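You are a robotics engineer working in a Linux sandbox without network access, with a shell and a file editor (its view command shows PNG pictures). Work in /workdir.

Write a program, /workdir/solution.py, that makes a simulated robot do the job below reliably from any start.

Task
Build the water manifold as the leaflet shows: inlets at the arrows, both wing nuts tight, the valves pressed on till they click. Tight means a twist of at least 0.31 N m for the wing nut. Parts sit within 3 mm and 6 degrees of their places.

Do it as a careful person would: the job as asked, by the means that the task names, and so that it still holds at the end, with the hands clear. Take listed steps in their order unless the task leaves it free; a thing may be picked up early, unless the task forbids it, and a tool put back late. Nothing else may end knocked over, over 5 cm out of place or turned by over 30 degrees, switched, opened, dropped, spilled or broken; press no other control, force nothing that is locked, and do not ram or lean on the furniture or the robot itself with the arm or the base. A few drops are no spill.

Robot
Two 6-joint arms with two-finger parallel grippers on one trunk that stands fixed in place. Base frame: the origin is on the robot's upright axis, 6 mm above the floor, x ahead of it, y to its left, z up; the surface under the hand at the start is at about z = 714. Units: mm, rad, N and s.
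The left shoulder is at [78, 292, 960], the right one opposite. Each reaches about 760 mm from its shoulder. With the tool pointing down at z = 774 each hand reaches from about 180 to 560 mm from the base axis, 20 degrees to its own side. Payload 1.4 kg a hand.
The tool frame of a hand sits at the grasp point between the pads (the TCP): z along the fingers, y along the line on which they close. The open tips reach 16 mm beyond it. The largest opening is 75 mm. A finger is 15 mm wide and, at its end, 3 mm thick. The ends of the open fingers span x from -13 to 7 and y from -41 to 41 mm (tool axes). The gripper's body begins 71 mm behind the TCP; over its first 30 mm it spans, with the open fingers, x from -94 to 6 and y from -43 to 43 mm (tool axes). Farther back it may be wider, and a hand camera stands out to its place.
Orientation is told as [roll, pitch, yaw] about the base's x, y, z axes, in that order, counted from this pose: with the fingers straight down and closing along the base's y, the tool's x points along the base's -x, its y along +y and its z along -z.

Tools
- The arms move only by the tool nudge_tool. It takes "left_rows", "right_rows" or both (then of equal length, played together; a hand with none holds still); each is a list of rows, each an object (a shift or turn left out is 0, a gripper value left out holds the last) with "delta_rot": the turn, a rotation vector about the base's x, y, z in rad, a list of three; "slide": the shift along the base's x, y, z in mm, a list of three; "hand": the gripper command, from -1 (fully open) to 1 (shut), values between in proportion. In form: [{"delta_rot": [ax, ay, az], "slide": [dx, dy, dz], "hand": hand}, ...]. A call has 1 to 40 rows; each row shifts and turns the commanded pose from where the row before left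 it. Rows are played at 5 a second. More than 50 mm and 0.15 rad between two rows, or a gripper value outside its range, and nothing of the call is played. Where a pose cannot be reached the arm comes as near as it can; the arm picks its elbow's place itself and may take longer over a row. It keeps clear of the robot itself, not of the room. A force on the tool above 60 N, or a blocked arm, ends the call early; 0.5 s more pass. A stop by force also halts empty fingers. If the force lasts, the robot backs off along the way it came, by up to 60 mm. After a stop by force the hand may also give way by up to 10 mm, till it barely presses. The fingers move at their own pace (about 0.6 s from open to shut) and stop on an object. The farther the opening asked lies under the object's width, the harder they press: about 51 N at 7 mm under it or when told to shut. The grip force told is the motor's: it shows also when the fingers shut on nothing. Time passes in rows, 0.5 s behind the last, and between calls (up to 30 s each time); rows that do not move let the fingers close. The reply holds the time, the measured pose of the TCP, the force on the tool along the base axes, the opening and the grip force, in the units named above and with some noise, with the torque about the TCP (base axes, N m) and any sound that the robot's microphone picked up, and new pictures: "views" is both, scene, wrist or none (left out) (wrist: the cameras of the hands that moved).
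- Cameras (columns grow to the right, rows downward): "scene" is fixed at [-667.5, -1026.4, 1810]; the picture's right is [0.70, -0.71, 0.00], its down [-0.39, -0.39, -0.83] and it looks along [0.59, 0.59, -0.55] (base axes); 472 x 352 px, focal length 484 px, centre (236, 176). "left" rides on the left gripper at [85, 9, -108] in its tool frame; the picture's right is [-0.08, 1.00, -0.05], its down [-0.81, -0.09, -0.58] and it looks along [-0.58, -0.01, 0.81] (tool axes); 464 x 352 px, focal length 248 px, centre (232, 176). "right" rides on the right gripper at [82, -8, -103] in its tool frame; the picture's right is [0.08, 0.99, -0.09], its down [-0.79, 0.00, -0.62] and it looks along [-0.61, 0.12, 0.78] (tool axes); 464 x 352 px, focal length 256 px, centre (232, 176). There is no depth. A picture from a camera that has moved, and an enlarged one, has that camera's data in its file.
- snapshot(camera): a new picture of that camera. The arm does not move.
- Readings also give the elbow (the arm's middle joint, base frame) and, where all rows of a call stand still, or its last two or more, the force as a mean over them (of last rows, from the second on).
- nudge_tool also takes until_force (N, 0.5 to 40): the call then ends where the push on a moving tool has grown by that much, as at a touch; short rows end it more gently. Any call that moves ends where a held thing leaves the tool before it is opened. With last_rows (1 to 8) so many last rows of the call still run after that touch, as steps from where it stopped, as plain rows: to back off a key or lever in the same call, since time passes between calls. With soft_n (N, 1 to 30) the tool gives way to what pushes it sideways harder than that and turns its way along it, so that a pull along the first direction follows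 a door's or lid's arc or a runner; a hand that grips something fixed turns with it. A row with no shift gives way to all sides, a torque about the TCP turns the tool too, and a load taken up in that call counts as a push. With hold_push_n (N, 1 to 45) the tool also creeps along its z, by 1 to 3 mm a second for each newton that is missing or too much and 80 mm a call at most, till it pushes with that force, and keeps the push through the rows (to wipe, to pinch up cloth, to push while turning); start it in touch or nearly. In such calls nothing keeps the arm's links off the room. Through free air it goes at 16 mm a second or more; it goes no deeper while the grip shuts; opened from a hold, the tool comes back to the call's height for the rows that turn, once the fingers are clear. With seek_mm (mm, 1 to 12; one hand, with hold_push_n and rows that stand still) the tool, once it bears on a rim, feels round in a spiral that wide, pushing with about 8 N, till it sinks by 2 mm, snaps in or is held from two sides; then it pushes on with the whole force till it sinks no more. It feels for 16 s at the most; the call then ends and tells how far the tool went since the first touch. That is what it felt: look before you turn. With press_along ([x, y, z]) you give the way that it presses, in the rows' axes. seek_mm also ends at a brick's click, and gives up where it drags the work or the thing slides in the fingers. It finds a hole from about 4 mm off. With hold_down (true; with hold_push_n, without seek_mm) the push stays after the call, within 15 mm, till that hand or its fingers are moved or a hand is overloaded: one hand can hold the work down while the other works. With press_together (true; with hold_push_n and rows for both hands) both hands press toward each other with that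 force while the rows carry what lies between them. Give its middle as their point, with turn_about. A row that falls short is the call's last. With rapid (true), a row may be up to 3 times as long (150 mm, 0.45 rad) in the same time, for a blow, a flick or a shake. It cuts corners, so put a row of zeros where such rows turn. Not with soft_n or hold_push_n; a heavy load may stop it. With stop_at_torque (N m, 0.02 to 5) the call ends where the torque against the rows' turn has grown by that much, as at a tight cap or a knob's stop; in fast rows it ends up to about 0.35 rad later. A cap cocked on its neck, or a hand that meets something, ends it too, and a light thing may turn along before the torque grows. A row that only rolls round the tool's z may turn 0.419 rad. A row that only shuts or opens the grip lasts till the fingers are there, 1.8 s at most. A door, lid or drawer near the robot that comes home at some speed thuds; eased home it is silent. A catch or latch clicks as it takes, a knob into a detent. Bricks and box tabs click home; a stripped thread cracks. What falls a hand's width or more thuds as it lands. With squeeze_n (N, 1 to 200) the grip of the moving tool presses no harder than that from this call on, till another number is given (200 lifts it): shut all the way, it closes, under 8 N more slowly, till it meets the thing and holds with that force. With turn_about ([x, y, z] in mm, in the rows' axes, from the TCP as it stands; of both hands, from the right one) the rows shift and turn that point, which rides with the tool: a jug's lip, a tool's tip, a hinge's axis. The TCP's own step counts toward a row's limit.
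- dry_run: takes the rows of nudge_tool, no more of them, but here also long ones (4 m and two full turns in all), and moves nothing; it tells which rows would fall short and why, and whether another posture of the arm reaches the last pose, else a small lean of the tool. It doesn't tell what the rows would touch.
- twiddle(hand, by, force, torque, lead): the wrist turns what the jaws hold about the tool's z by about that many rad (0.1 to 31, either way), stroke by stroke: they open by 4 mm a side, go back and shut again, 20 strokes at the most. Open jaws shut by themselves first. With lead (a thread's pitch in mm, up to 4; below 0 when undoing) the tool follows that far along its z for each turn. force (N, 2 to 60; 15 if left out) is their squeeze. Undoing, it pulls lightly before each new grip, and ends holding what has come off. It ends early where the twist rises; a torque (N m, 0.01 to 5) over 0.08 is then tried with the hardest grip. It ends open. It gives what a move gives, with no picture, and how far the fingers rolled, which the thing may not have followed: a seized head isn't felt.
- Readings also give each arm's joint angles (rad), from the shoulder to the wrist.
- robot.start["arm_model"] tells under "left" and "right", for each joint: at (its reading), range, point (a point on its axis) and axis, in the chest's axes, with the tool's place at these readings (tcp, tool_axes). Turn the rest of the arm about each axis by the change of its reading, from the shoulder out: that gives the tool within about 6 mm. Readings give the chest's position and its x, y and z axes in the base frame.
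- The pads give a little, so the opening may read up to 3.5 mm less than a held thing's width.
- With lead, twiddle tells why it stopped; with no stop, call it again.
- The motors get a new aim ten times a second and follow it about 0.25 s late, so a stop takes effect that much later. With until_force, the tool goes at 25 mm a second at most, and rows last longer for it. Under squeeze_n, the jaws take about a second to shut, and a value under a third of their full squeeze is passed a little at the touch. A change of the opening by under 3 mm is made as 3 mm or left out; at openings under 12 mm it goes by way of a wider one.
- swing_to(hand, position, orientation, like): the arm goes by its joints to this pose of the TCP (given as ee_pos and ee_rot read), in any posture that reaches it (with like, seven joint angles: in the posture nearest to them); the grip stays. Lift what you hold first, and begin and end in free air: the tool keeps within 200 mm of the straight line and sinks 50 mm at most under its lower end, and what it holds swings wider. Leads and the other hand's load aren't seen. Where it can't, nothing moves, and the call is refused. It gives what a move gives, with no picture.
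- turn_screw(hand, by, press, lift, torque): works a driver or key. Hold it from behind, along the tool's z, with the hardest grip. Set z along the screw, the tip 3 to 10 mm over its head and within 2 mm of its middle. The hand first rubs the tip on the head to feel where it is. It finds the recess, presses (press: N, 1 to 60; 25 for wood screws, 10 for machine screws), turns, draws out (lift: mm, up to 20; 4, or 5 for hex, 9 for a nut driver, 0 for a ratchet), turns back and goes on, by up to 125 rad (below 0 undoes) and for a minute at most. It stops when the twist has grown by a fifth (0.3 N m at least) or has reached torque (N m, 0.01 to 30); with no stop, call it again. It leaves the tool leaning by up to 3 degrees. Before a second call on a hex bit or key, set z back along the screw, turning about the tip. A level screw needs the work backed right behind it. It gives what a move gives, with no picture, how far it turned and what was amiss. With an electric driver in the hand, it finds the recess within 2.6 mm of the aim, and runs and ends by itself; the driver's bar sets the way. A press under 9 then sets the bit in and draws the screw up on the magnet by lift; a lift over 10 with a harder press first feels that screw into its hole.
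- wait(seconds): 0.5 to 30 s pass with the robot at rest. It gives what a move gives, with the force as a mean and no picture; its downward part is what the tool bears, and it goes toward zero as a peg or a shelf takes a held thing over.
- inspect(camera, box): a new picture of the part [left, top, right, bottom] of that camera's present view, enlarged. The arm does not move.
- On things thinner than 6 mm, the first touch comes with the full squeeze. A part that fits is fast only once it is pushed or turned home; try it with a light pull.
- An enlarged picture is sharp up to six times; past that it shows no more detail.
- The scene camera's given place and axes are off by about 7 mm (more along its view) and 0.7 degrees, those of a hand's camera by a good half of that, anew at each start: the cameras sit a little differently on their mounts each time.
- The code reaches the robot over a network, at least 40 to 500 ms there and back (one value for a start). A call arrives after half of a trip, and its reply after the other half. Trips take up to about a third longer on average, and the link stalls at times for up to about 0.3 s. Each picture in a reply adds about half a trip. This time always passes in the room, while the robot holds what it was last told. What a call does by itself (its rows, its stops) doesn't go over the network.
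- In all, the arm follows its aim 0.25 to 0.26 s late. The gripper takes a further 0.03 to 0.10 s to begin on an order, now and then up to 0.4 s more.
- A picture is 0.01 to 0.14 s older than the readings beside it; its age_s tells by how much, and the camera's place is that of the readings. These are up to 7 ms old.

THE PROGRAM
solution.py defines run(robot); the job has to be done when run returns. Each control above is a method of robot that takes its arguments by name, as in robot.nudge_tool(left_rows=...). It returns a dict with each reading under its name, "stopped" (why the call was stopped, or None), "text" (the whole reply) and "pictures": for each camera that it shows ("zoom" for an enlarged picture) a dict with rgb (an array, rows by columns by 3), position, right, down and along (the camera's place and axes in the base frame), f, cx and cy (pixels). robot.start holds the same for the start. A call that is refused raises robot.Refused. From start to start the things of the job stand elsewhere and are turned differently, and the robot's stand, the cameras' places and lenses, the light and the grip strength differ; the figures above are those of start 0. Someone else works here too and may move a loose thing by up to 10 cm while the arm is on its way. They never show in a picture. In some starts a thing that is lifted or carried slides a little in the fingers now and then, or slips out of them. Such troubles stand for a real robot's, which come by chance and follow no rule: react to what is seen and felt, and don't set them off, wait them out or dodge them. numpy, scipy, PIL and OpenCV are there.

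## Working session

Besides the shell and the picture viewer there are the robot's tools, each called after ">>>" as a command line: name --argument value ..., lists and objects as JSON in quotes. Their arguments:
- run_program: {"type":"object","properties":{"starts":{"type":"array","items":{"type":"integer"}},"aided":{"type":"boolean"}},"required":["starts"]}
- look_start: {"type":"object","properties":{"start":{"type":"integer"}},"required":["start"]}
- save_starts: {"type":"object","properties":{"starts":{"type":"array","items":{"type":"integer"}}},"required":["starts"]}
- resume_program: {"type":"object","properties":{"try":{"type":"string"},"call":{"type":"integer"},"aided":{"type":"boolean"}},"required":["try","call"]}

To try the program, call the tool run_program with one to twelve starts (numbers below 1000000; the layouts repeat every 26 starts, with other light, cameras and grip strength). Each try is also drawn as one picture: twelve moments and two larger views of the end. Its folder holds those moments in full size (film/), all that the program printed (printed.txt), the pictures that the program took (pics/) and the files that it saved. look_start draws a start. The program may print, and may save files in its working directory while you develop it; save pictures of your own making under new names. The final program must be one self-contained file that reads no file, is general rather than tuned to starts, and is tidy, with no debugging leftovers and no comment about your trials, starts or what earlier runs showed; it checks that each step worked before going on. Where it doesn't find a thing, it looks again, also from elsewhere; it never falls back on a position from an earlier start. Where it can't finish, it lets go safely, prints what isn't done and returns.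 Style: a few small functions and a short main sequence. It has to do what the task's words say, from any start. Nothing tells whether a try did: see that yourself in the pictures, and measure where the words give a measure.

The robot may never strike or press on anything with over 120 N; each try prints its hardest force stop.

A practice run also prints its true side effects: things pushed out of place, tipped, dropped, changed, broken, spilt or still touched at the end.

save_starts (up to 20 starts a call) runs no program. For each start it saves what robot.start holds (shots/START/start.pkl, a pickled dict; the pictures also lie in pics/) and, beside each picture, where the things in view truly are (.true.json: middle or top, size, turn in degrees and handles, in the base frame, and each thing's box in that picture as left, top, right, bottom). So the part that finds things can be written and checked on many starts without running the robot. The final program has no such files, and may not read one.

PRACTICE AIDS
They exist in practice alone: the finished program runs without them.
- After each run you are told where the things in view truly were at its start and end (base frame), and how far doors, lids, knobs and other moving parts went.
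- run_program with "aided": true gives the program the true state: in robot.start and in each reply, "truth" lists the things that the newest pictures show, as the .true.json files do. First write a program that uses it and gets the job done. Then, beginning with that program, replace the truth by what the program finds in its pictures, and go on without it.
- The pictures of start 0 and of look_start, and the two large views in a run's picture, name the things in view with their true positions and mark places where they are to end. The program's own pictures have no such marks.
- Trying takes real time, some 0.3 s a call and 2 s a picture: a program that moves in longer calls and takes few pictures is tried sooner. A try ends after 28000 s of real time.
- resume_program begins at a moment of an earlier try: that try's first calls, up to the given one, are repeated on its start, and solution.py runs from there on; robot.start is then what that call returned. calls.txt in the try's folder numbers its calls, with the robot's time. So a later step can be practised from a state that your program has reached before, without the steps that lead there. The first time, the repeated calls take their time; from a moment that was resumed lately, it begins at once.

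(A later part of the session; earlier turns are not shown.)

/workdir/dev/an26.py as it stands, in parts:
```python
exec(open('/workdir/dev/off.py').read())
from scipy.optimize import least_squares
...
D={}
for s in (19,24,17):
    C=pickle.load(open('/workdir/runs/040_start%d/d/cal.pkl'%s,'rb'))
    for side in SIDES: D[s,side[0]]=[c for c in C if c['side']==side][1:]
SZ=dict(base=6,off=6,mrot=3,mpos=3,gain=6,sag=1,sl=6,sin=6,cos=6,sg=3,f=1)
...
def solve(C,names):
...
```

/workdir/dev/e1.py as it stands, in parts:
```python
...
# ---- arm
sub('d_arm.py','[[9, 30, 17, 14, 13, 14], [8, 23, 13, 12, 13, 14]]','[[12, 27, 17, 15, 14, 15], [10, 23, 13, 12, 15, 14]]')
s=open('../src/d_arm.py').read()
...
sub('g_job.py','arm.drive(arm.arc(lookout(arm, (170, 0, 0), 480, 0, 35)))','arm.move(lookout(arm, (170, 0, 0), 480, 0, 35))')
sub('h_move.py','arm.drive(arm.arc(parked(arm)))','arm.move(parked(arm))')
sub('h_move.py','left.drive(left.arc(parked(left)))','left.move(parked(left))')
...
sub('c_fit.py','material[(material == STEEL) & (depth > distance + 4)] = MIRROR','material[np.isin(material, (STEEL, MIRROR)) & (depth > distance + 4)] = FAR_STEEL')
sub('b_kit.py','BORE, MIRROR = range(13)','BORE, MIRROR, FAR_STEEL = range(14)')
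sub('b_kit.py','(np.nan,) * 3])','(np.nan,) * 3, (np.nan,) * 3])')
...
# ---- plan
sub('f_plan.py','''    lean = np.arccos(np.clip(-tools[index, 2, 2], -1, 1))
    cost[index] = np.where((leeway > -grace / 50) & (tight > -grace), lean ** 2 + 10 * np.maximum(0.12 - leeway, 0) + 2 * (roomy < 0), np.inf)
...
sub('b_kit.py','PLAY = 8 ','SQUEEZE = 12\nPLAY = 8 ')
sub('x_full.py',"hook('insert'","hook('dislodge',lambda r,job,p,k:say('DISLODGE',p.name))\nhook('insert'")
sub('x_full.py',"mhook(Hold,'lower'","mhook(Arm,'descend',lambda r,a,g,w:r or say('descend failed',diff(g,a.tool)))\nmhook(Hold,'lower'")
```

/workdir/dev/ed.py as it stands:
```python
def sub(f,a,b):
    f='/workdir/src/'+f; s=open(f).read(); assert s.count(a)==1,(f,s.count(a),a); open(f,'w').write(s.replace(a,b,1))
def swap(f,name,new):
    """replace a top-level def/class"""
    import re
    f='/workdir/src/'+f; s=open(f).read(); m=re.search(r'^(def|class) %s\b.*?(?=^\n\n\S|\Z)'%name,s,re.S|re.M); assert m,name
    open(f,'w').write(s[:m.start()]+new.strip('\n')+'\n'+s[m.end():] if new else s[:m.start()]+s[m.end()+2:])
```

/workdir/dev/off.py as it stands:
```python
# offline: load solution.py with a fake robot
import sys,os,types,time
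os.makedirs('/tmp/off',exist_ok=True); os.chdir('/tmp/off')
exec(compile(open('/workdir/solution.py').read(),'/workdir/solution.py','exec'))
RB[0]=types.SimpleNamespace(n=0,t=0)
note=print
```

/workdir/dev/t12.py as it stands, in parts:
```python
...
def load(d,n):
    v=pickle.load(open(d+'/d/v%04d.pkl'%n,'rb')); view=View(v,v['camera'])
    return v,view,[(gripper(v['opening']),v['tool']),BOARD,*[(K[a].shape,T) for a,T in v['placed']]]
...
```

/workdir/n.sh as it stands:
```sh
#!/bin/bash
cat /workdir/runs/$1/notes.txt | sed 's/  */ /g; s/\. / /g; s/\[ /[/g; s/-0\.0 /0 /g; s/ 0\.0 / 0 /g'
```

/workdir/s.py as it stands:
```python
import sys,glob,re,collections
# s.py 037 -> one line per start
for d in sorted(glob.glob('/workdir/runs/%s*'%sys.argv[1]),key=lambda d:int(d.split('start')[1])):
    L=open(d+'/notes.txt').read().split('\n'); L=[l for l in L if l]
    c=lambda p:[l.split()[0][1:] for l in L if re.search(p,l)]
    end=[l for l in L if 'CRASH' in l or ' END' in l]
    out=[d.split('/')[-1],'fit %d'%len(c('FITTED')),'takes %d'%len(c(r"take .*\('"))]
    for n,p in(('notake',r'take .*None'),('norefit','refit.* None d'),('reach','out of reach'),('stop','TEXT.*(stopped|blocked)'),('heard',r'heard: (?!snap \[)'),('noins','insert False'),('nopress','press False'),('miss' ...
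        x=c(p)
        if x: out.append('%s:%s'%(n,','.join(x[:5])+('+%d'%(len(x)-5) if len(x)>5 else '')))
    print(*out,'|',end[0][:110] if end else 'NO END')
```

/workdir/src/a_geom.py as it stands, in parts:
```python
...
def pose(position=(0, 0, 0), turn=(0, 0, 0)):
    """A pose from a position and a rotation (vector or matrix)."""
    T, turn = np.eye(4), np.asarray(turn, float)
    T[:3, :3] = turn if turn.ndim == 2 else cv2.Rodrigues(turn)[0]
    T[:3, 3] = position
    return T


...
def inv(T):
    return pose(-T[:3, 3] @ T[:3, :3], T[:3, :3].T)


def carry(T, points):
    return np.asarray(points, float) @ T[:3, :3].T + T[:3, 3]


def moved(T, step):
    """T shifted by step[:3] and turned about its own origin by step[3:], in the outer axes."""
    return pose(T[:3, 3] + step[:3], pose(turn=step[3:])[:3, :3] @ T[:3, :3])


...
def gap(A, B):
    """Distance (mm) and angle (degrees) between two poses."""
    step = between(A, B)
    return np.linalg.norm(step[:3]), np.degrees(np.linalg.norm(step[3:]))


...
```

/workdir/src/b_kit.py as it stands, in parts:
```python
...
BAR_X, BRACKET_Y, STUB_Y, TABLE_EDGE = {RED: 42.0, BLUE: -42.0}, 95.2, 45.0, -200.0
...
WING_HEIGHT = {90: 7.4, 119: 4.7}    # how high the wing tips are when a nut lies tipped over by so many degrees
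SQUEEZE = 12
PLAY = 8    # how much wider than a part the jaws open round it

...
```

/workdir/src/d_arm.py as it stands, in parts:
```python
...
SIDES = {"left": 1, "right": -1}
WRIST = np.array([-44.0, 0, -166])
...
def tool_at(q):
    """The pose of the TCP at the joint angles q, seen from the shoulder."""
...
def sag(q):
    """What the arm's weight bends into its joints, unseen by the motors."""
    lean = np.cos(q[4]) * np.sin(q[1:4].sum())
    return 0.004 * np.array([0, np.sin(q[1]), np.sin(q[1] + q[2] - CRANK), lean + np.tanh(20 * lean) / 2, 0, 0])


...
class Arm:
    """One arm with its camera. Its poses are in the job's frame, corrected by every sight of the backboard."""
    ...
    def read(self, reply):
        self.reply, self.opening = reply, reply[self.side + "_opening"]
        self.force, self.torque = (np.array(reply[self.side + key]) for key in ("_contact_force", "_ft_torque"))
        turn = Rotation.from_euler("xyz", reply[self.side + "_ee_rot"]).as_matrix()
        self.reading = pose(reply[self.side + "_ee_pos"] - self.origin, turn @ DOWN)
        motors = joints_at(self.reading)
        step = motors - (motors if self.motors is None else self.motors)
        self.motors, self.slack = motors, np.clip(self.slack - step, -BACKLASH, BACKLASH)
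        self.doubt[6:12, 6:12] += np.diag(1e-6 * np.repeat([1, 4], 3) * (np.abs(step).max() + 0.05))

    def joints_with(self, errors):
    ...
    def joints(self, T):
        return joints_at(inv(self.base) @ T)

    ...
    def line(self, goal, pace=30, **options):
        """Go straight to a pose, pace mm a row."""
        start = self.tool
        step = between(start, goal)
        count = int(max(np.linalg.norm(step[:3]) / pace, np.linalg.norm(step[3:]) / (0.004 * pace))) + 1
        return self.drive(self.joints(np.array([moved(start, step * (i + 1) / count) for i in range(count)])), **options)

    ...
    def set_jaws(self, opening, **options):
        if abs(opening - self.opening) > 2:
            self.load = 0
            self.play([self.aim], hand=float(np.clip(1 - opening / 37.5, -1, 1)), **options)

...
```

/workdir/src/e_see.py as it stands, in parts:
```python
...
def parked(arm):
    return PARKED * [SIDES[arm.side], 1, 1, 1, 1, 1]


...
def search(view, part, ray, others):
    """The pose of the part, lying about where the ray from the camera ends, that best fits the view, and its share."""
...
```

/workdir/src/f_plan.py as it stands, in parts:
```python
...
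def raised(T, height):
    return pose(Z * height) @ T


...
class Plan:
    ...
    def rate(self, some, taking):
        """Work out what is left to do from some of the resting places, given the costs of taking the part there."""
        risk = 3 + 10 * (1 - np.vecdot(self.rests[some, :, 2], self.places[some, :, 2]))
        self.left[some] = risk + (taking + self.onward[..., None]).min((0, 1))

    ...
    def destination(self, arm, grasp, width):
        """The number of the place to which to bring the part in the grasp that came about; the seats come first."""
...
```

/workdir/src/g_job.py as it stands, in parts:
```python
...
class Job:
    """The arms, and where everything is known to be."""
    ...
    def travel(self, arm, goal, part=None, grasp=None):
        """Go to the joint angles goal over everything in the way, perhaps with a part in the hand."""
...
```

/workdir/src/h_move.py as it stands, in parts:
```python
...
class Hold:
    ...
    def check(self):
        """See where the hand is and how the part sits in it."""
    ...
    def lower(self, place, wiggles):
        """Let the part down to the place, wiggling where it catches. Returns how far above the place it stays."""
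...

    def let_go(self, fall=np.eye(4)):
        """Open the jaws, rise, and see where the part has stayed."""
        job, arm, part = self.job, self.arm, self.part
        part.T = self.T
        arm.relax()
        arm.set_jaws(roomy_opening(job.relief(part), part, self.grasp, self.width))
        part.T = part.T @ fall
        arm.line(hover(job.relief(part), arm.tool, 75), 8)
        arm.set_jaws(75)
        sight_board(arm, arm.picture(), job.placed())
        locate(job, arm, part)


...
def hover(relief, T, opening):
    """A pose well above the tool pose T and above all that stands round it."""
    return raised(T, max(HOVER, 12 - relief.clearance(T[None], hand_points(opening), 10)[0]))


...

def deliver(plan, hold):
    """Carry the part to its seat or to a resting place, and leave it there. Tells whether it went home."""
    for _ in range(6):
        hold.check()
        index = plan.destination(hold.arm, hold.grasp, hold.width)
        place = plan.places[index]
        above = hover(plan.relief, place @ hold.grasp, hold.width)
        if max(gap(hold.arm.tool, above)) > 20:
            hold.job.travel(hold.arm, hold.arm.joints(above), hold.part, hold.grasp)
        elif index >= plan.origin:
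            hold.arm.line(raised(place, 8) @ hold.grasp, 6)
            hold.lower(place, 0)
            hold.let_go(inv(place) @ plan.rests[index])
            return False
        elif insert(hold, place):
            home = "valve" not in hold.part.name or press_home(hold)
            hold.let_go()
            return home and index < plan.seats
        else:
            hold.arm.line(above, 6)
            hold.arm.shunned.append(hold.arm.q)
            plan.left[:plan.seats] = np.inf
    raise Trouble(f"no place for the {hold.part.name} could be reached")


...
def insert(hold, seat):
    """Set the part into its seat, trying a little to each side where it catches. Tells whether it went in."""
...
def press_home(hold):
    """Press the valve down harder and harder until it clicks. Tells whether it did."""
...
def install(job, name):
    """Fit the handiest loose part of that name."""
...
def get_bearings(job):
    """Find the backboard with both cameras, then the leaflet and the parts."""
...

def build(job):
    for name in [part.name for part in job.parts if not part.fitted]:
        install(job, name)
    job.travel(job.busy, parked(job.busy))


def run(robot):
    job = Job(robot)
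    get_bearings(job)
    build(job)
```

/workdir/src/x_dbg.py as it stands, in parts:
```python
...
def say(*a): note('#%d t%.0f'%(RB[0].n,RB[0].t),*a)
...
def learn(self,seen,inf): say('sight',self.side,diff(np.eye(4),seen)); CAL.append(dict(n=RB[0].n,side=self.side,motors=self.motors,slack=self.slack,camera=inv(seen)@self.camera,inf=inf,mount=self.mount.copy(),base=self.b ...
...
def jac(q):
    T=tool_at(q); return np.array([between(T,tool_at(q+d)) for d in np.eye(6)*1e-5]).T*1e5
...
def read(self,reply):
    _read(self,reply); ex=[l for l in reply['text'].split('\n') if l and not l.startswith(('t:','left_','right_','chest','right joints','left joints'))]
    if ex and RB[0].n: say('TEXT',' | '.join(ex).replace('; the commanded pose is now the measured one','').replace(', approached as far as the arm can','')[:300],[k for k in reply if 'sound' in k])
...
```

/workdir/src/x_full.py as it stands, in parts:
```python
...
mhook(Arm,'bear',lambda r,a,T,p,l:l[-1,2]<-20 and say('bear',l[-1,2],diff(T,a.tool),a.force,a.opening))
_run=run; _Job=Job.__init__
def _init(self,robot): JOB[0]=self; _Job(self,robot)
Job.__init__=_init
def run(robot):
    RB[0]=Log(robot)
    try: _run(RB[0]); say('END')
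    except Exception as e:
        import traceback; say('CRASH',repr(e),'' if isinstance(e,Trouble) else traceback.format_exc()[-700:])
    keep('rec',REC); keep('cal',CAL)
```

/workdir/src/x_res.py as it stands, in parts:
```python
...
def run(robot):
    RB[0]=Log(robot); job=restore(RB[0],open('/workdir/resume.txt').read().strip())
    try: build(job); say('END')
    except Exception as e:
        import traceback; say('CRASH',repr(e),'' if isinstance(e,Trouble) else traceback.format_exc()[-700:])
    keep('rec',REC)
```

```bash
cd /workdir && cat > dev/an30.py <<'E'
exec(open('/workdir/dev/an26.py').read().split('if __name__')[0])
SZ.update(op=6,lin=18,ln=4)
def model(p,c,ref):
    global UPPER_ARM,FOREARM,WRIST_LINK
    m=c['motors']; q=m+p['off']+sag(m)*(1+100*p['sag'])+c['slack']*(1+100*p['sl'])+p['gain']*(m-[0,.5,1.5,1,0,0])
    UPPER_ARM,FOREARM,WRIST_LINK=np.array([264,252.2,74.5])+p['ln'][:3]*300
    T=tool_at(q); T[:3,3]=tool_at(q+p['op'])[:3,3]+100*p['lin'].reshape(3,6)@(m-[0,.5,1.5,1,0,0])
    return moved(ref['base'],p['base']*[300,300,300,1,1,1])@T@pose(p['mpos']*300,p['mrot'])@ref['mount']
for names in (['base','off','op','mrot'],['base','off','op','mrot','mpos'],['base','off','ln','mrot','mpos'],['base','off','lin','mrot'],['base','off','lin','mrot','mpos']):
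    print(names)
    for k,C in D.items():
        if k in((19,'r'),(24,'l')): continue
        p,e=solve(C,names); print('  ',k,len(C),'%.2f %.2f'%(np.sqrt((e[:,:3]**2).sum(1).mean()),np.sqrt((e[:,3:]**2).sum(1).mean())*5),*[p[n]*(300 if n in('mpos','ln') else 100 if n=='lin' else 1000) for n in names[1:]])
C=D[19,'l']; p,e=solve(C,['base','off','mrot'])
print(np.int32(np.c_[[c['motors']*100 for c in C],e*[1,1,1,5,5,5]]))
E
python3 dev/an30.py
```

```text
['base', 'off', 'op', 'mrot']
   (19, 'l') 31 4.57 4.12 [  3.  22.  -2. 108.  26.   1.] [-13. -19. -43.  67.  14. -21.] [-7.  1. 22.]
   (24, 'r') 31 2.32 4.01 [-4. 22.  6. 59. 19.  2.] [  8.  -3. -19.  34.  -9.   5.] [ 2.  1. -3.]
   (17, 'l') 31 2.18 3.23 [ -0. -13. -10. -51.  -6.  -8.] [  2.  11.  14. -27.   3.  18.] [  3.  -3. -26.]
   (17, 'r') 31 0.83 2.85 [  0.   8.  -2.  -5. -20.  11.] [-2.  6. -3. -6.  1.  3.] [5. 1. 8.]
['base', 'off', 'op', 'mrot', 'mpos']
   (19, 'l') 31 4.42 3.98 [  4.  21.   5. 101.  25. 105.] [-11. -22. -38.  58.   6. 186.] [ -7.   1. -81.] [  2. -14.   6.]
   (24, 'r') 31 2.29 4.01 [-5. 22.  8. 57. 19. 80.] [  9.  -3. -17.  32.  -9. 160.] [  2.   0. -80.] [  1. -10.   2.]
   (17, 'l') 31 2.09 3.26 [ -0. -14.  -7. -55.  -5. -37.] [  0.  11.  18. -31.   3. -40.] [ 3. -3.  3.] [3. 4. 4.]
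   (17, 'r') 31 0.77 2.86 [  0.   8.  -3.  -4. -21.   6.] [-2.  7. -3. -4.  0. -6.] [ 5.  1. 12.] [-0.  1. -2.]
['base', 'off', 'ln', 'mrot', 'mpos']
   (19, 'l') 31 3.36 4.09 [  2.   7.  -4. 125.  24.  10.] [-11.   2.  -2.   0.] [-7.  1. 10.] [ 0. -0.  3.]
   (24, 'r') 31 2.25 4.10 [ -2.  16. -10.  79.  18.   2.] [-1. -0. -6. -0.] [3. 0. 2.] [ 1. -0.  3.]
   (17, 'l') 31 1.72 3.24 [ -1. -11.   2. -66.  -6. -17.] [ 6. -3.  3. -0.] [  2.  -3. -17.] [2. 0. 1.]
   (17, 'r') 31 0.63 2.89 [ -0.  12. -11.  -0. -21.   9.] [ 2. -0. -0. -0.] [5. 1. 9.] [-0.  0. -2.]
['base', 'off', 'lin', 'mrot']
   (19, 'l') 31 2.44 4.77 [ 10.  72. -48. 100.  27.  41.] [ -1.   5.  14.   6.   5.  -0. -18.  -4.  -4.  -0.  -2.   0.   1.  17.  -4.  -2.   1.   0.] [-4. -1. -5.]
   (24, 'r') 31 1.83 4.17 [ -7.  46. -31.  69.  16.  36.] [ 4.  6.  8.  4. -5. -2. -8. -1. -2. -1.  3.  0. -0. 12.  4.  3.  0. -0.] [  1.  -0. -41.]
   (17, 'l') 31 1.49 3.31 [ -4. -50.  35. -57.  -7. -29.] [  4.  -4.  -6.  -5.  -6.  -2.  10.   5.   1.   0.  -1.  -0.  -1. -13.   1.   0.   2.   1.] [ -0.  -2. -12.]
   (17, 'r') 31 0.54 2.73 [  1.  28.  -3. -24. -17.  34.] [ 2.  7.  4. -0.  1. -0. -2.  8.  6.  3. -1. -0.  2.  5.  3.  3.  1.  0.] [  5.   1. -14.]
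['base', 'off', 'lin', 'mrot', 'mpos']
   (19, 'l') 31 2.35 4.34 [  8.  91. -60.  93.  26.  16.] [ -5.  13.  20.  11.  -1.  -0. -23.  -6.  -7.  -4. -10.   1.   1.  20.  -6.  -1.   1.   0.] [-5. -0. 16.] [-0.  1. 10.]
   (24, 'r') 31 1.80 4.19 [ -7.  39. -35.  79.  16.  -2.] [  2.  -0.   2.  -1. -10.  -2.  -7.  -5.  -7.  -5.   7.   0.   0.   9.   3.   1.   1.  -0.] [ 1. -0. -3.] [ 0.  2. -6.]
   (17, 'l') 31 1.43 3.28 [ -4. -40.  22. -55.  -6. -20.] [  5.  -9. -11.  -8.  -4.  -3.  12.   7.   3.   2.   1.  -3.  -2.  -8.   3.   1.   3.   1.] [  0.  -2. -20.] [ 3. -0. -3.]
   (17, 'r') 31 0.51 2.73 [  1.  22.  -3. -20. -18.  10.] [ 2.  4.  1. -3.  0. -0. -1.  6.  5.  2.  1. -1.  2.  4.  3.  2.  1.  0.] [5. 1. 9.] [ 0.  1. -2.]
[[ -49   22  174   79   -3   -3    3    0    0    0   -1   -2]
 [ -47   84   88  136   -5   -1   -9    4    1   -7    3    1]
 [ -48   67  106  127   -3 -132   -6    1    0    0    3    0]
 [ -25   60  128  111  -38  152   -2    0    0    0    0    0]
 [ -86  -15  241   22   45  -79    1    2    0    0    1    1]
 [ -69   55  102  138  -21 -180   -4   -1    0    2   -7    0]
 [ -71   42  117  142   22 -155    4   -2   -1    2    2    0]
 [ -71   55   95  134    2  -49    0    0    2    0    3    0]
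 [ -70  -10  224   40   19  -44    2    1    0   -2    0   -1]
 [ -16   69  114  131  -15  -73   -8    2    0   -2   -1    0]
 [ -68   11  200   66   51 -121    0    0    0    1    1    1]
 [ -34   -7  179  121   -1  -40    3   -2    0    0   -3   -1]
 [   1   23  164   98  -12   48    2    0    0    0   -4    1]
 [ -50   53  109  140   -3   -3    0    0    1   -2    0    0]
 [ -80   46  106  136    8  -85    5   -3    0    0    0    0]
 [ -56   48  108  128   -8   15    1    0    1   -1    0    0]
 [ -43   68  105  122  -21  133   -4    1    1    0    4    0]
 [ -44   28  152  128   -1   29    6   -1   -1   -2   -2    0]
 [ -23   64   89  139  -21  127   -3    2    1   -2    0   -2]
 [ -49  -58  240   79   31  -72    2   -2   -1   -1   -5    1]
 [   3    9  182   85  -10   24    2    0    0    2    0    0]
 [ -15   -9  178  112   -5    5    4    0    0    1   -1    0]
 [ -97   71   86  140   38 -152   -2    0    1    1    2    0]
 [ -99  -12  190  132   38 -182    0   -4   -1   -2    5   -4]
 [ -19   33  118  141    2  -75    4    0    0   -2    0    0]
 [  -9   51  115  139    3   90   -1    2    0    0    0    2]
 [ -71   69   86  130    8  -74   -5    0    1    0    6    3]
 [ -77   59  100  128    9  -80    0   -1    0    2    2    2]
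 [  53    1  201  113  -54  184    0   -3   -1    7   -3    5]
 [ -24   51  124  118  -10   76   -1    1    1    0    2    1]
 [ -69  -21  233   36   -6    4    3    0    0    1   -3    2]]
```

```bash
cd /workdir && cat > dev/an31.py <<'E'
exec(open('/workdir/dev/an26.py').read().split('if __name__')[0])
SZ.update(h=2)
def model(p,c,ref):
    m=c['motors']; q=m+p['off']+sag(m)+c['slack']
    q[J]+=p['h']@F(m)
    return moved(ref['base'],p['base']*[300,300,300,1,1,1])@tool_at(q)@pose(p['mpos']*300,p['mrot'])@ref['mount']
for J in (0,1,2,3):
  out=[]
  for K in (1,2,3,4,6,8,-1,-2,-3):
    F=(lambda m:np.array([np.sin(K*m[J]),np.cos(K*m[J])])) if K>0 else (lambda m:np.array([m[-K],m[-K]**2]))
    out.append('%d:'%K+','.join('%.1f'%np.sqrt((solve(D[k],['base','off','mrot','h'])[1][:,:3]**2).sum(1).mean()) for k in((19,'l'),(24,'r'),(17,'l'))))
  print(J,*out)
E
timeout 550 python3 dev/an31.py
```

```text
0 1:4.6,2.4,2.2 2:4.6,2.4,2.2 3:4.6,2.4,2.2 4:4.6,2.4,2.2 6:4.6,2.4,2.2 8:4.6,2.4,2.2 -1:4.6,2.0,2.2 -2:4.6,2.1,2.2 -3:4.5,2.3,2.2
1 1:4.5,2.4,2.0 2:4.5,2.4,2.0 3:4.5,2.4,2.0 4:4.5,2.4,2.1 6:4.6,2.4,2.1 8:4.6,2.4,2.1 -1:4.5,2.4,2.0 -2:4.5,2.4,2.1 -3:4.6,2.4,2.2
2 1:4.4,2.3,2.1 2:4.4,2.3,2.1 3:4.4,2.3,2.1 4:4.5,2.3,2.1 6:4.5,2.3,2.2 8:4.6,2.3,2.2 -1:4.1,2.3,2.2 -2:4.4,2.3,2.1 -3:4.6,2.4,2.1
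3 1:4.5,2.4,2.1 2:4.5,2.4,2.2 3:4.5,2.4,2.2 4:4.4,2.4,2.2 6:4.5,2.4,2.2 8:4.4,2.4,2.2 -1:3.2,2.2,1.9 -2:3.7,2.2,2.0 -3:4.5,2.4,2.1
```

```bash
cd /workdir && cat > dev/an32.py <<'E'
exec(open('/workdir/dev/an26.py').read().split('if __name__')[0])
SZ.update(A=9,Q=18,W=9,WQ=18)
def quad(v): return np.r_[v*v,v*np.roll(v,1)]
def model(p,c,ref):
    m=c['motors']; q=m+p['off']+sag(m)+c['slack']
    T=tool_at(q); v=(T[:3,3]-[350,-150*SIDES[c['side']],-50])/200; w=(carry(T,WRIST)-[350,-150*SIDES[c['side']],100])/200
    T[:3,3]+=300*(p['A'].reshape(3,3)@v+p['Q'].reshape(3,6)@quad(v)+p['W'].reshape(3,3)@w+p['WQ'].reshape(3,6)@quad(w))
    return moved(ref['base'],p['base']*[300,300,300,1,1,1])@T@pose(p['mpos']*300,p['mrot'])@ref['mount']
for names in (['A'],['W'],['A','Q'],['W','WQ']):
    print(names)
    for k in ((19,'l'),(24,'r'),(17,'l')):
        C=D[k]
        p,e=solve(C,['base','off','mrot']+names); print('  ',k,len(C),'%.2f %.2f'%(np.sqrt((e[:,:3]**2).sum(1).mean()),np.sqrt((e[:,3:]**2).sum(1).mean())*5),p['off']*1000,*[p[n]*300 for n in names])
E
timeout 550 python3 dev/an32.py
```

```text
['A']
   (19, 'l') 31 3.07 4.22 [  4.   3. -60. 183.  29.  29.] [-8.  3.  8.  3. -1. -6.  4. -0.  2.]
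   (24, 'r') 31 2.23 4.05 [ -5.   9. -27. 105.  18.   3.] [-1. -1.  6.  1.  0.  4. -1. -1. -0.]
   (17, 'l') 31 1.63 3.22 [ -0.   4.  13. -91.  -6. -20.] [ 3. -1. -6.  0. -1.  4. -2.  0. -0.]
['W']
   (19, 'l') 31 2.93 4.08 [  3.  11. -57. 173.  27.  24.] [-7.  2.  9.  2. -2. -5.  4. -1.  1.]
   (24, 'r') 31 2.16 4.05 [ -2.  15. -33. 105.  21.   4.] [-1.  1.  7.  0. -0.  3.  0.  0.  0.]
   (17, 'l') 31 1.64 3.23 [  1.   1.  19. -95.  -6. -19.] [ 2. -0. -7.  0. -1.  5. -2.  0.  0.]
['A', 'Q']
   (19, 'l') 31 2.30 3.98 [   2.    3. -100.  221.   27.   22.] [-12.   5.  10.  -3.  -4. -15.   3.  -2.   1.] [-8. -3.  6.  1.  4. -1. -0. -2. 13. 10.  3. 13.  1.  1.  3.  4. -1.  2.]
   (24, 'r') 31 1.62 3.96 [ -4.  14. -22.  93.  19. -17.] [ 2. -2.  8. -1. -1.  6. -1. -0. -0.] [ -1.  -4. -11.   6. -13.   5.  -2.   1. -11.  -6.   3.   1.  -3.  -1.  -1.   0.  -1.   3.]
   (17, 'l') 31 1.34 3.20 [ -0.  -1.  23. -96.  -6. -17.] [ -5.   2. -11.   3.  -0.   4.  -2.   1.  -1.] [ 9.  1. 10. 14. -9. -7. -3.  0. -6. -8.  3. -3. -3. -0.  2.  2. -0. -1.]
['W', 'WQ']
   (19, 'l') 31 1.70 4.02 [  3.  16.  -2. 111.  24.  26.] [-19.   9.  -9.   5.  -5.   4.   7.  -3.   1.] [-15.  -5.   6.  -2.   7.  -9.   4.   1.  -0.   4.  -1.   3.   2.   2.  -0.   1.   0.   2.]
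   (24, 'r') 31 1.41 3.95 [ -3.  26. -61. 119.  21. -10.] [-2.  0. 20.  5. -2.  6. -0.  1. -0.] [  0.  -3. -17.  11.  -6.   6.   2.   4.  -5.  -7.   3.   2.  -4.  -0.  -1.   3.  -1.   3.]
   (17, 'l') 31 1.26 3.20 [   0.  -26.   74. -122.   -7.  -12.] [ -5.   3. -15.   5.   2.   8.  -6.   2.   4.] [  3.  -2.   6.  13.  -6. -10.   1.   4.  -3.  -7.  -1.  -1.  -4.  -1.  -7.  -5.   0.   5.]
```

```bash
cd /workdir && cat > dev/an33.py <<'E'
exec(open('/workdir/dev/an26.py').read().split('if __name')[0])
SZ.update(rb=3,rt=3,lam=1,rw=3)
for C in D.values():
    for c in C: c['J']=jac(c['motors'])*np.repeat([1e-3,1],3)[:,None]; c['R']=tool_at(c['motors'])[:3,:3]
def model(p,c,ref):
    m=c['motors']; J=c['J']; lam=0.05+p['lam'][0]
    q=m+p['off']+sag(m)+c['slack']+J.T@np.linalg.solve(J@J.T+lam**2*np.eye(6),np.r_[0,0,0,p['rb']+c['R']@p['rt']+J[3:,3:]@p['rw']])
    return moved(ref['base'],p['base']*[300,300,300,1,1,1])@tool_at(q)@pose(p['mpos']*300,p['mrot'])@ref['mount']
for names in (['rb','lam'],['rt','lam'],['rw','lam']):
    print(names)
    for k in ((19,'l'),(24,'r'),(17,'l'),(17,'r')):
        C=D[k]
        p,e=solve(C,['base','off','mrot']+names); print('  ',k,len(C),'%.2f %.2f'%(np.sqrt((e[:,:3]**2).sum(1).mean()),np.sqrt((e[:,3:]**2).sum(1).mean())*5),p['off']*1000,*[p[n]*1000 for n in names])
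E
timeout 550 python3 dev/an33.py
```

```text
['rb', 'lam']
   (19, 'l') 31 4.07 5.90 [  2.  20. -15. 122.  26. -10.] [18. 51. -4.] [94.]
   (24, 'r') 31 2.34 4.34 [-3. 17. -5. 73. 20.  8.] [-8.  7.  4.] [28.]
   (17, 'l') 31 1.94 3.48 [  1.  -6. -17. -47.  -7.  -1.] [ -8. -27.  -1.] [12.]
   (17, 'r') 31 0.72 2.78 [ -1.   9. -12.   5. -18.  15.] [ -2. -15.   2.] [96.]
['rt', 'lam']
   (19, 'l') 31 4.51 5.04 [ -1.   2. -42. 171.  29. -10.] [ -24.   44. -174.] [-4.]
   (24, 'r') 31 2.21 4.33 [-3. 12. -5. 80. 18. 28.] [42. 15. 40.] [-12.]
   (17, 'l') 31 2.00 3.38 [  1.  -0. -13. -63.  -3. -12.] [  4. -32. 115.] [-12.]
   (17, 'r') 31 0.83 2.88 [ -1.  16.  -7.  -9. -21.  16.] [ -1.  -4. -20.] [-12.]
['rw', 'lam']
   (19, 'l') 31 3.90 4.69 [  1. -32. -12.  87.  14.  26.] [ 89.   8. -45.] [150.]
   (24, 'r') 31 2.26 4.23 [-2.  6. -2. 69. 10. 28.] [ 13.  11. -96.] [11.]
   (17, 'l') 31 1.86 3.35 [ -0.  21. -23. -40.  13. -33.] [-31. -16. 103.] [21.]
   (17, 'r') 31 0.67 2.94 [ -0.  19.  -9.   7. -15.  14.] [-18.  -7.   1.] [183.]
```

```bash
cd /workdir && python3 s.py 039 | cut -c1-230; python3 s.py 038 | cut -c1-200; python3 s.py 037 | cut -c1-200; cat v.sh; cat dev/dbg.py
```

```text
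039_start13 fit 10 takes 18 notake:63 norefit:829 noins:179,285,395 | #1336 t2566 END
039_start14 fit 10 takes 18 notake:579,1115,1162 norefit:112,128,143,158,173+3 reach:1178 stop:329 heard:1008,1069,1096,1218 noins:200 | #1226 t2695 END
039_start15 fit 0 takes 1 notake:73,83 norefit:97,133,149,165,181+22 noins:194,303,404,507 | #508 t1112 CRASH Trouble('no place for the red bar could be reached') 
039_start16 fit 10 takes 16 stop:190,426,440 slip:190,426,440 | #944 t1916 END
039_start17 fit 5 takes 7 notake:178 reach:17,68,70,169,171+18 miss:444,488,594 | #1123 t2297 CRASH Trouble('a wing nut could not be fitted') 
039_start18 fit 5 takes 6 norefit:114,117 | #653 t1370 CRASH Trouble('a wing nut could not be fitted') 
039_start19 fit 7 takes 11 notake:857,867,877,887,897+11 norefit:216,281,282,282 miss:635 | #1008 t2076 CRASH Trouble('a red valve could not be fitted') 
039_start20 fit 10 takes 17 notake:789 reach:212 stop:455 slip:455 | #972 t2088 END
039_start21 fit 10 takes 18 norefit:507 stop:209,497 miss:265,277 slip:209,497 | #1021 t1973 END
039_start22 fit 10 takes 21 notake:566 norefit:218,598,1044 stop:293 slip:293 | #1070 t2038 END
039_start23 fit 10 takes 14 notake:530,850 norefit:225,236 miss:709 | #981 t1917 END
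039_start24 fit 10 takes 19 norefit:175,186 stop:494,521 slip:494,521 | #1067 t2675 END
038_start1 fit 0 takes 0 | NO END
038_start6 fit 0 takes 0 | NO END
037_start1 fit 4 takes 7 notake:577,577,577,577,577+5 norefit:198 stop:231,280 miss:341,496,506,516 slip:231,280 | #577 t1095 CRASH Trouble('a wing nut could not be fitted') 
037_start2 fit 10 takes 17 norefit:256 stop:594 miss:703 slip:594 | #1127 t1782 END
037_start3 fit 5 takes 9 norefit:762,762,762,788,845+9 miss:582,618,684,737,747+1 | #1075 t1815 CRASH Trouble('a wing nut was not found') 
037_start4 fit 4 takes 6 | #273 t498 CRASH Trouble('a wing nut jams above its strap') 
037_start5 fit 0 takes 1 notake:66,336,336,336,336+8 norefit:61,62,88,91,94+18 noins:175 | #336 t618 CRASH Trouble('a red bar could not be fitted') 
037_start6 fit 4 takes 8 notake:53,53,53,53,53 stop:270 slip:270 | #704 t1271 CRASH Trouble('a wing nut does not get tight') 
037_start7 fit 0 takes 5 stop:97 slip:97 | #190 t311 CRASH Trouble('no place for the red bar could be reached') 
037_start8 fit 4 takes 7 reach:104,106 stop:206,222,223 slip:206,222,223 | #359 t609 CRASH Trouble('a wing nut jams above its strap') 
037_start9 fit 9 takes 14 notake:546,970,970,970,970+10 norefit:78,310,534 reach:197 miss:636 | #970 t1800 CRASH Trouble('a blue valve could not be fitted') 
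037_start10 fit 6 takes 13 notake:522,859,859,859,859+7 stop:856 miss:607 slip:856 | #859 t1511 CRASH Trouble('a red valve could not be fitted') 
037_start11 fit 5 takes 7 notake:440,441,441,441,441+9 | #441 t742 CRASH Trouble('a wing nut could not be fitted') 
037_start12 fit 7 takes 12 notake:913,913,913,913,913+9 norefit:66,264 stop:267,319 slip:267,319 | #913 t1531 CRASH Trouble('a red valve could not be fitted') 
#!/bin/bash
# v.sh RUN a b [pattern-to-drop]
./n.sh $1/ 2>/dev/null | awk -v a=$2 -v b=$3 '{n=substr($1,2)+0} n>=a&&n<=b' | grep -v " sight [lr]${4:+\|$4}" | sed 's/ t[0-9]* / /; s/wing nut/nut/' | cut -c1-${W:-140}
import pickle,os,time
import numpy as np
np.set_printoptions(precision=2,suppress=True,linewidth=200)
class Log:
    """robot wrapper: logs calls (without pictures)"""
    def __init__(s,robot):
        s.r=robot; s.start=robot.start; s.Refused=robot.Refused; s.n=0; s.f=open('calls.log','a'); s.t=0
    def __getattr__(s,name):
        def f(**kw):
            out=getattr(s.r,name)(**kw); s.n+=1; s.t=out.get('t',s.t)
            k={a:(len(b) if a.endswith('rows') else b) for a,b in kw.items()}
            s.f.write('#%d %s %s\n%s\n'%(s.n,name,k,out['text'] if name not in('snapshot','inspect') else '')); s.f.flush()
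            return out
        return f
def note(*a):
    with open('notes.txt','a') as f: print(*a,file=f)
def keep(name,obj):
    os.makedirs('d',exist_ok=True); pickle.dump(obj,open('d/%s.pkl'%name,'wb'))
def vdict(arm,v): return dict(rgb=v.rgb,f=v.f,cx=v.centre[0]+.5,cy=v.centre[1]+.5,camera=v.camera,tool=arm.tool,opening=arm.opening,side=arm.side)
```

```bash
cd /workdir && for d in runs/037_* runs/039_*; do awk -v d=${d#runs/} '/ take /{t=$4" "$5; tn=$1; w=$0} /left the tool/{print d, tn, $1, t} /heard: [^s]/{print d,$1,"HEARD",t, substr($0,index($0,"heard"),60)}' $d/notes.txt; done | awk '{printf "%s; ", $0} END{print ""}' | sed 's/_start/:/g'; echo; python3 - <<'E'
import glob,re
# in-hand slides: refit deltas while holding
for d in sorted(glob.glob('/workdir/runs/03[79]_*')):
    hold=False;k=0;out=[]
    for l in open(d+'/notes.txt'):
        if re.search(r"take .*\('",l): hold=True;k=0
        if ' lower ' in l or 'left the tool' in l: hold=False
        m=re.search(r'refit (\w+ ?\w*) \[.*\] d \[(.*)\]',l)
        if hold and m:
            k+=1; v=[abs(float(x)) for x in m.group(2).split()]
            if k>1 and (max(v[:3])>2 or max(v[3:])>5): out.append('%s %s %s'%(l.split()[0],m.group(1),m.group(2)))
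    if out: print(d.split('/')[-1],*out[:3],sep=' | ')
E
```

```text
037:1 #193 #231 strap ('right',; 037:1 #273 #280 wing nut; 037:10 #853 #856 red valve; 037:12 #259 #267 wing nut; 037:12 #312 #319 wing nut; 037:2 #568 #594 wing nut; 037:6 #230 #270 strap ('left',; 037:7 #94 #97 red bar; 037:8 #172 #206 strap ('left',; 037:8 #172 #222 strap ('left',; 037:8 #172 #223 strap ('left',; 039:16 #183 #190 wing nut; 039:16 #204 #426 wing nut; 039:16 #204 #440 wing nut; 039:20 #232 #455 wing nut; 039:21 #206 #209 wing nut; 039:21 #494 #497 wing nut; 039:22 #286 #293 wing nut; 039:24 #263 #494 wing nut; 039:24 #511 #521 wing nut; 

037_start11 | #252 wing nut -2.6 0.8 0.7 -1.4 -0.6 -2.2
037_start12 | #866 red valve 0.2 -2.8 -0.6 0.4 -0.4 1.6
037_start2 | #85 red bar 0.0 0.2 -4.1 -0.2 0.0 -0.1 | #628 wing nut -0.3 2.4 1.1 0.8 0.0 0.9 | #917 red valve 2.8 0.2 -0.6 -0.3 -1.1 2.8
037_start3 | #138 blue bar -0.3 -2.2 0.9 0.2 0.6 -0.0
037_start6 | #96 red bar -0.2 -1.7 -4.8 -4.8 -0.1 0.2
037_start8 | #141 blue bar -0.3 -0.9 -3.9 -1.7 -0.5 -0.2
039_start14 | #745 wing nut -2.4 -0.1 1.3 1.6 -0.1 1.3
039_start21 | #83 red bar -0.6 -0.4 -4.9 -1.4 0.6 -0.1
039_start22 | #121 red bar 0.1 -0.7 -5.7 -0.0 -0.0 -0.4
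039_start23 | #84 red bar 0.3 -0.3 -3.4 -0.4 -0.1 -0.5 | #119 blue bar 0.3 -0.5 -4.6 -0.0 -0.3 -0.0
```

```bash
cd /workdir && ./v.sh 037_start10 850 860 | head -12; echo; ./v.sh 037_start7 92 100 | head; echo;  ./v.sh 037_start2 588 596 | head -6; echo; ./v.sh 039_start22 112 122 | head -8; grep -h -i "slid\|slip" runs/039_start*/printed.txt | head -3; ls runs/039_start22
```

```text
#853 take red valve ('right', '[1.4 -1.4 52.1 -179.1 -9.5 134.9]', 23.8, 23.1, '[-169.3 101.3 76.8 -178.5 -9.3 122.0]')
#855 refit red valve [-170.3 101.1 24.3 -0.4 2.1 -12.4] d [-1.4 0.5 -0.1 0.8 1.8 0.8] 0.96
#855 dest [42.0 -45.0 58.5 0 0.0 180.0] -2 0.0
#856 TEXT stopped in row 13 (right hand): the held thing left the tool []
#859 plan red valve [18.7 325.1 10.9 88.7 0.3 22.8] inf
#859 take red valve None
#859 plan red valve [18.7 325.1 10.9 88.7 0.3 22.8] inf
#859 take red valve None
#859 plan red valve [18.7 325.1 10.9 88.7 0.3 22.8] inf
#859 take red valve None
#859 plan red valve [18.7 325.1 10.9 88.7 0.3 22.8] inf
#859 take red valve None

#94 take red bar ('left', '[6.0 0 19.5 179.7 29.9 -0.1]', 30.0, 29.7, '[-158.5 449.6 46.5 -178.6 30.2 90.9]')
#95 sight failed
#96 refit red bar [-160.2 444.8 25.8 1.3 0.6 89.1] d [-1.2 1.3 -1.3 -0.3 -0.1 -1.0] 0.71
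#96 dest [-42.0 0 22.8 0 0.0 90.0] 0 5.5
#97 TEXT stopped in row 6 (left hand): the held thing left the tool []

#594 TEXT stopped in row 4 (left hand): the held thing left the tool []

#115 take red bar ('right', '[-2.5 0 21.3 -179.9 -0.1 -179.8]', 30.0, 29.8, '[-161.0 -437.9 49.2 -179.7 0.3 89.8]')
#116 sight failed
#117 refit red bar [-160.8 -440.2 28.1 -0.3 -0.6 -90.4] d [0.3 0.2 0.2 -0.2 0.1 -0.1] 0.89
#117 dest [42.0 0 22.8 0 0.0 90.0] -1 0.0
#121 refit red bar [39.1 -0.6 50.5 1.0 -0.1 89.7] d [0.1 -0.7 -5.7 0 0 -0.4] 0.91
#121 dest [42.0 0 22.8 0 0.0 90.0] -1 0.0
calls.log
calls.txt
d
film
film.png
notes.txt
o
pics
printed.txt
solution.py
```

```bash
cd /workdir && cat dev/ed.py && cat > dev/an34.py <<'E'
exec(open('/workdir/dev/off.py').read())
import glob
def replay(C,scale,k0):
    a=Arm.__new__(Arm); c=C[0]; a.shoulder=c['base']; a.errors=np.zeros(15); a.doubt=np.diag(np.repeat([50, 0.012, 0.1, 0.015, 0.05, 0.006], [3, 2, 1, 3, 3, 3]) ** 2); a.motors=c['motors']; pre,post=[],[]
    for c in C:
        step=c['motors']-a.motors; a.motors,a.slack,a.mount=c['motors'],c['slack'],c['mount']
        a.doubt[6:12, 6:12] += np.diag(1e-6 * np.repeat([1, 4], 3) * (np.abs(step).max() + 0.05))*(k0+(np.linalg.norm(a.errors[6:12])/scale)**2)
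        tip=inv(c['mount']); f=lambda:gap(a.camera@tip,c['camera']@tip)[0]
        pre.append(f()); a.learn(a.camera@inv(c['camera']),c['inf']); post.append(f())
    return np.sqrt(np.mean(np.square(pre[6:]))),np.sqrt(np.mean(np.square(post[6:])))
D={}
for s in (19,24,17):
    C=pickle.load(open('/workdir/runs/040_start%d/d/cal.pkl'%s,'rb'))
    for side in SIDES: D[s,side[0]]=[c for c in C if c['side']==side]
for scale,k0 in ((1e9,1),(0.06,1),(0.03,.5),(0.015,.5)): print(scale,k0,*['%.1f/%.1f'%replay(C,scale,k0) for C in D.values()])
E
python3 dev/an34.py
```

```text
def sub(f,a,b):
    f='/workdir/src/'+f; s=open(f).read(); assert s.count(a)==1,(f,s.count(a),a); open(f,'w').write(s.replace(a,b,1))
def swap(f,name,new):
    """replace a top-level def/class"""
    import re
    f='/workdir/src/'+f; s=open(f).read(); m=re.search(r'^(def|class) %s\b.*?(?=^\n\n\S|\Z)'%name,s,re.S|re.M); assert m,name
    open(f,'w').write(s[:m.start()]+new.strip('\n')+'\n'+s[m.end():] if new else s[:m.start()]+s[m.end()+2:])Traceback (most recent call last):
  File "/workdir/dev/an34.py", line 15, in <module>
    for scale,k0 in ((1e9,1),(0.06,1),(0.03,.5),(0.015,.5)): print(scale,k0,*['%.1f/%.1f'%replay(C,scale,k0) for C in D.values()])
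                                                                                          ~~~~~~^^^^^^^^^^^^
  File "/workdir/dev/an34.py", line 9, in replay
    pre.append(f()); a.learn(a.camera@inv(c['camera']),c['inf']); post.append(f())
                     ~~~~~~~^^^^^^^^^^^^^^^^^^^^^^^^^^^^^^^^^^^^
  File "/workdir/solution.py", line 1454, in learn
    def learn(self,seen,inf): say('sight',self.side,diff(np.eye(4),seen)); CAL.append(dict(n=RB[0].n,side=self.side,motors=self.motors,slack=self.slack,camera=inv(seen)@self.camera,inf=inf,mount=self.mount.copy(),base=self.base,errors=self.errors,load=self.load,joints=self.reply[self.side+'_joint angles'])); _learn(self,seen,inf)
                                          ^^^^^^^^^
AttributeError: 'Arm' object has no attribute 'side'
```

```bash
cd /workdir && sed -i 's/a.learn(a.camera/_learn(a,a.camera/' dev/an34.py && python3 dev/an34.py
```

```text
1000000000.0 1 6.4/3.5 1.1/0.9 1.0/0.8 2.9/1.5 2.9/1.9 1.0/0.8
0.06 1 6.4/2.2 1.1/0.9 1.0/0.7 2.6/1.3 3.1/1.6 1.0/0.8
0.03 0.5 6.5/1.7 1.1/0.9 1.0/0.7 2.3/1.1 3.1/1.4 1.0/0.8
0.015 0.5 7.0/1.4 1.1/0.8 1.0/0.6 2.2/1.0 3.1/1.1 1.0/0.7
```

```bash
cd /workdir && cat > dev/an35.py <<'E'
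exec(open('/workdir/dev/an26.py').read().split('if __name')[0])
SZ.update(a=6,b=6,cap=1,k=1,M=18,w=3)
for C in D.values():
    for c in C: c['J']=jac(c['motors'])
def model(p,c,ref):
    m=c['motors']; J=c['J']; e=p['off'].copy(); v=m-[0,.5,1.5,1,0,0]
    if MODE==0: e=e*(1+5*p['a']@v+5*p['b']@v**2)
    if MODE==1: # first three joints take back part of the shift
        d=tool_at(m+e)[:3,3]-tool_at(m)[:3,3]; e[:3]-=(0.5+10*p['k'])*J[:3,:3].T@np.linalg.solve(J[:3,:3]@J[:3,:3].T+(30+1000*p['cap'])**2*np.eye(3),d); e+=p['a']
    if MODE==2: e[1:4]+=p['M'].reshape(3,6)@v
    q=m+e+sag(m)+c['slack']
    return moved(ref['base'],p['base']*[300,300,300,1,1,1])@tool_at(q)@pose(p['mpos']*300,p['mrot'])@ref['mount']
for MODE,names in enumerate((['a','b'],['k','cap','a'],['M'])):
    print(names)
    for k in ((19,'l'),(24,'r'),(17,'l')):
        C=D[k]
        p,e=solve(C,['base','off','mrot']+names); print('  ',k,len(C),'%.2f %.2f'%(np.sqrt((e[:,:3]**2).sum(1).mean()),np.sqrt((e[:,3:]**2).sum(1).mean())*5),p['off']*1000,*[p[n]*1000 for n in names])
E
timeout 550 python3 dev/an35.py
```

```text
['a', 'b']
   (19, 'l') 31 2.87 9.64 [-47.  -4. -31. 164.  24. -17.] [ -0.  89.  42.  18. -13.  -5.] [-12.   4.  55. -33.  -7.   2.]
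   (24, 'r') 31 1.60 4.45 [67.  9. -7. 84. 21.  9.] [-24.  64.  41.  34.  29.   5.] [26. 28. 11.  0. 26. -3.]
   (17, 'l') 31 1.39 6.34 [ 11.  12.   4. -78.  -4.   7.] [-76.  95.  75.  -5. -14. -11.] [-104.  -93.   83.   21.   21.   10.]
['k', 'cap', 'a']
   (19, 'l') 31 3.34 6.55 [   6.   51.  205. -153.  -11.  -22.] [137.] [233.] [ -1. 104.  -2. 222.  38.  11.]
   (24, 'r') 31 2.28 3.54 [-33. -28. 101.  -9.   3.   7.] [94.] [26.] [-8.  4. 33. 83. 15.  6.]
   (17, 'l') 31 1.83 3.57 [-157. -353.   21. -532.   92.  127.] [-37.] [123.] [  69.  308.  -25.  432.  -99. -120.]
['M']
   (19, 'l') 31 3.38 4.89 [  1.  -4. -29. 163.  24.  26.] [ -5. -30.  -6.   4.   6.  -1.   1.  28.  23.   8. -11.   1.   2.  26.  -5.  -9.   7.   2.]
   (24, 'r') 31 2.08 4.01 [ -3.   0. -41. 120.   8.   8.] [ 12. -21. -27.  15.  14.   3.  -1.  54.  62.  -3. -32.  -8.   3. -18. -30. -12.  33.   9.]
   (17, 'l') 31 1.64 3.28 [  1.  17.   1. -90.  -9.   3.] [ 36.  64.  34. -18. -19. -19. -52. -95. -63.  21.  20.  28.  26.  23.  19. -10.   5. -11.]
```

```bash
cd /workdir/dev && python3 - <<'E'
from ed import *
sub('d_arm.py',"""        self.doubt[6:12, 6:12] += np.diag(1e-6 * np.repeat([1, 4], 3) * (np.abs(step).max() + 0.05))
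""","""        drift = (np.abs(step).max() + 0.05) * (5e-7 + 0.0025 * self.errors[6:12] @ self.errors[6:12])
        self.doubt[6:12, 6:12] += np.diag(drift * np.repeat([1, 4], 3))
""")
sub('f_plan.py',"""        self.left[some] = risk + (taking""","""        risk += 1.5 * np.clip((TABLE_EDGE + 70 - self.rests[some, 0, 3]) / 40, 0, 1)
        self.left[some] = risk + (taking""")
sub('b_kit.py',"SQUEEZE = 12\n","SQUEEZE = 12    # N; a harder grip would shoot a nut that is held by its wing tips out of the fingers\n")
sub('h_move.py',"""    def let_go(self, fall=np.eye(4)):""","""    def carry_over(self, place, relief):
        \"\"\"Carry the part towards a spot over the place. Tells whether it was there already.\"\"\"
        above = hover(relief, place @ self.grasp, self.width)
        there = max(gap(self.arm.tool, above)) < 20
        if not there:
            self.job.travel(self.arm, self.arm.joints(above), self.part, self.grasp)
        return there

    def put_down(self, place, rest):
        self.arm.line(raised(place, 8) @ self.grasp, 6)
        self.lower(place, 0)
        self.let_go(inv(place) @ rest)

    def let_go(self, fall=np.eye(4)):""")
swap('h_move.py','deliver','''
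def deliver(plan, hold):
    """Carry the part to its seat, to a resting place or else back, and leave it there. Tells whether it went home."""
    for _ in range(6):
        hold.check()
        index = plan.destination(hold.arm, hold.grasp, hold.width)
        place = plan.places[index]
        if not hold.carry_over(place, plan.relief):
            continue
        if index >= plan.origin:
            break
        if insert(hold, place):
            home = "valve" not in hold.part.name or press_home(hold)
            hold.let_go()
            return home and index < plan.seats
        hold.arm.line(hover(plan.relief, place @ hold.grasp, hold.width), 6)
        hold.arm.shunned.append(hold.arm.q)
        plan.left[:plan.origin] = np.inf
    else:
        index = plan.origin
        hold.carry_over(plan.places[index], plan.relief)
    hold.put_down(plan.places[index], plan.rests[index])
    return False
''')
swap('h_move.py','build','''
def build(job):
    for name in [part.name for part in job.parts if not part.fitted]:
        install(job, name)


def withdraw(job):
    """Open the hand that worked last and draw it back from the work."""
    if job.busy is not None:
        job.busy.set_jaws(75)
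        job.travel(job.busy, parked(job.busy))
''')
swap('h_move.py','run','''
def run(robot):
    job = Job(robot)
    try:
        get_bearings(job)
        build(job)
        print("The manifold is built: both wing nuts are tight and all four valves have clicked.")
    except (Trouble, robot.Refused) as trouble:
        print(f"Stopped: {trouble}. Not fitted:", ", ".join(part.name for part in job.parts if not part.fitted))
    withdraw(job)
''')
sub('x_res.py',"try: build(job); say('END')","try: build(job); withdraw(job); say('END')")
sub('x_full.py',"_run=run;","print=lambda *a:say('PRINT' if 'built' in a[0] else 'CRASH',*a)\n_run=run;")
E
cd .. && ./mk.sh x_dbg.py x_full.py
```

```text
(no output)
```

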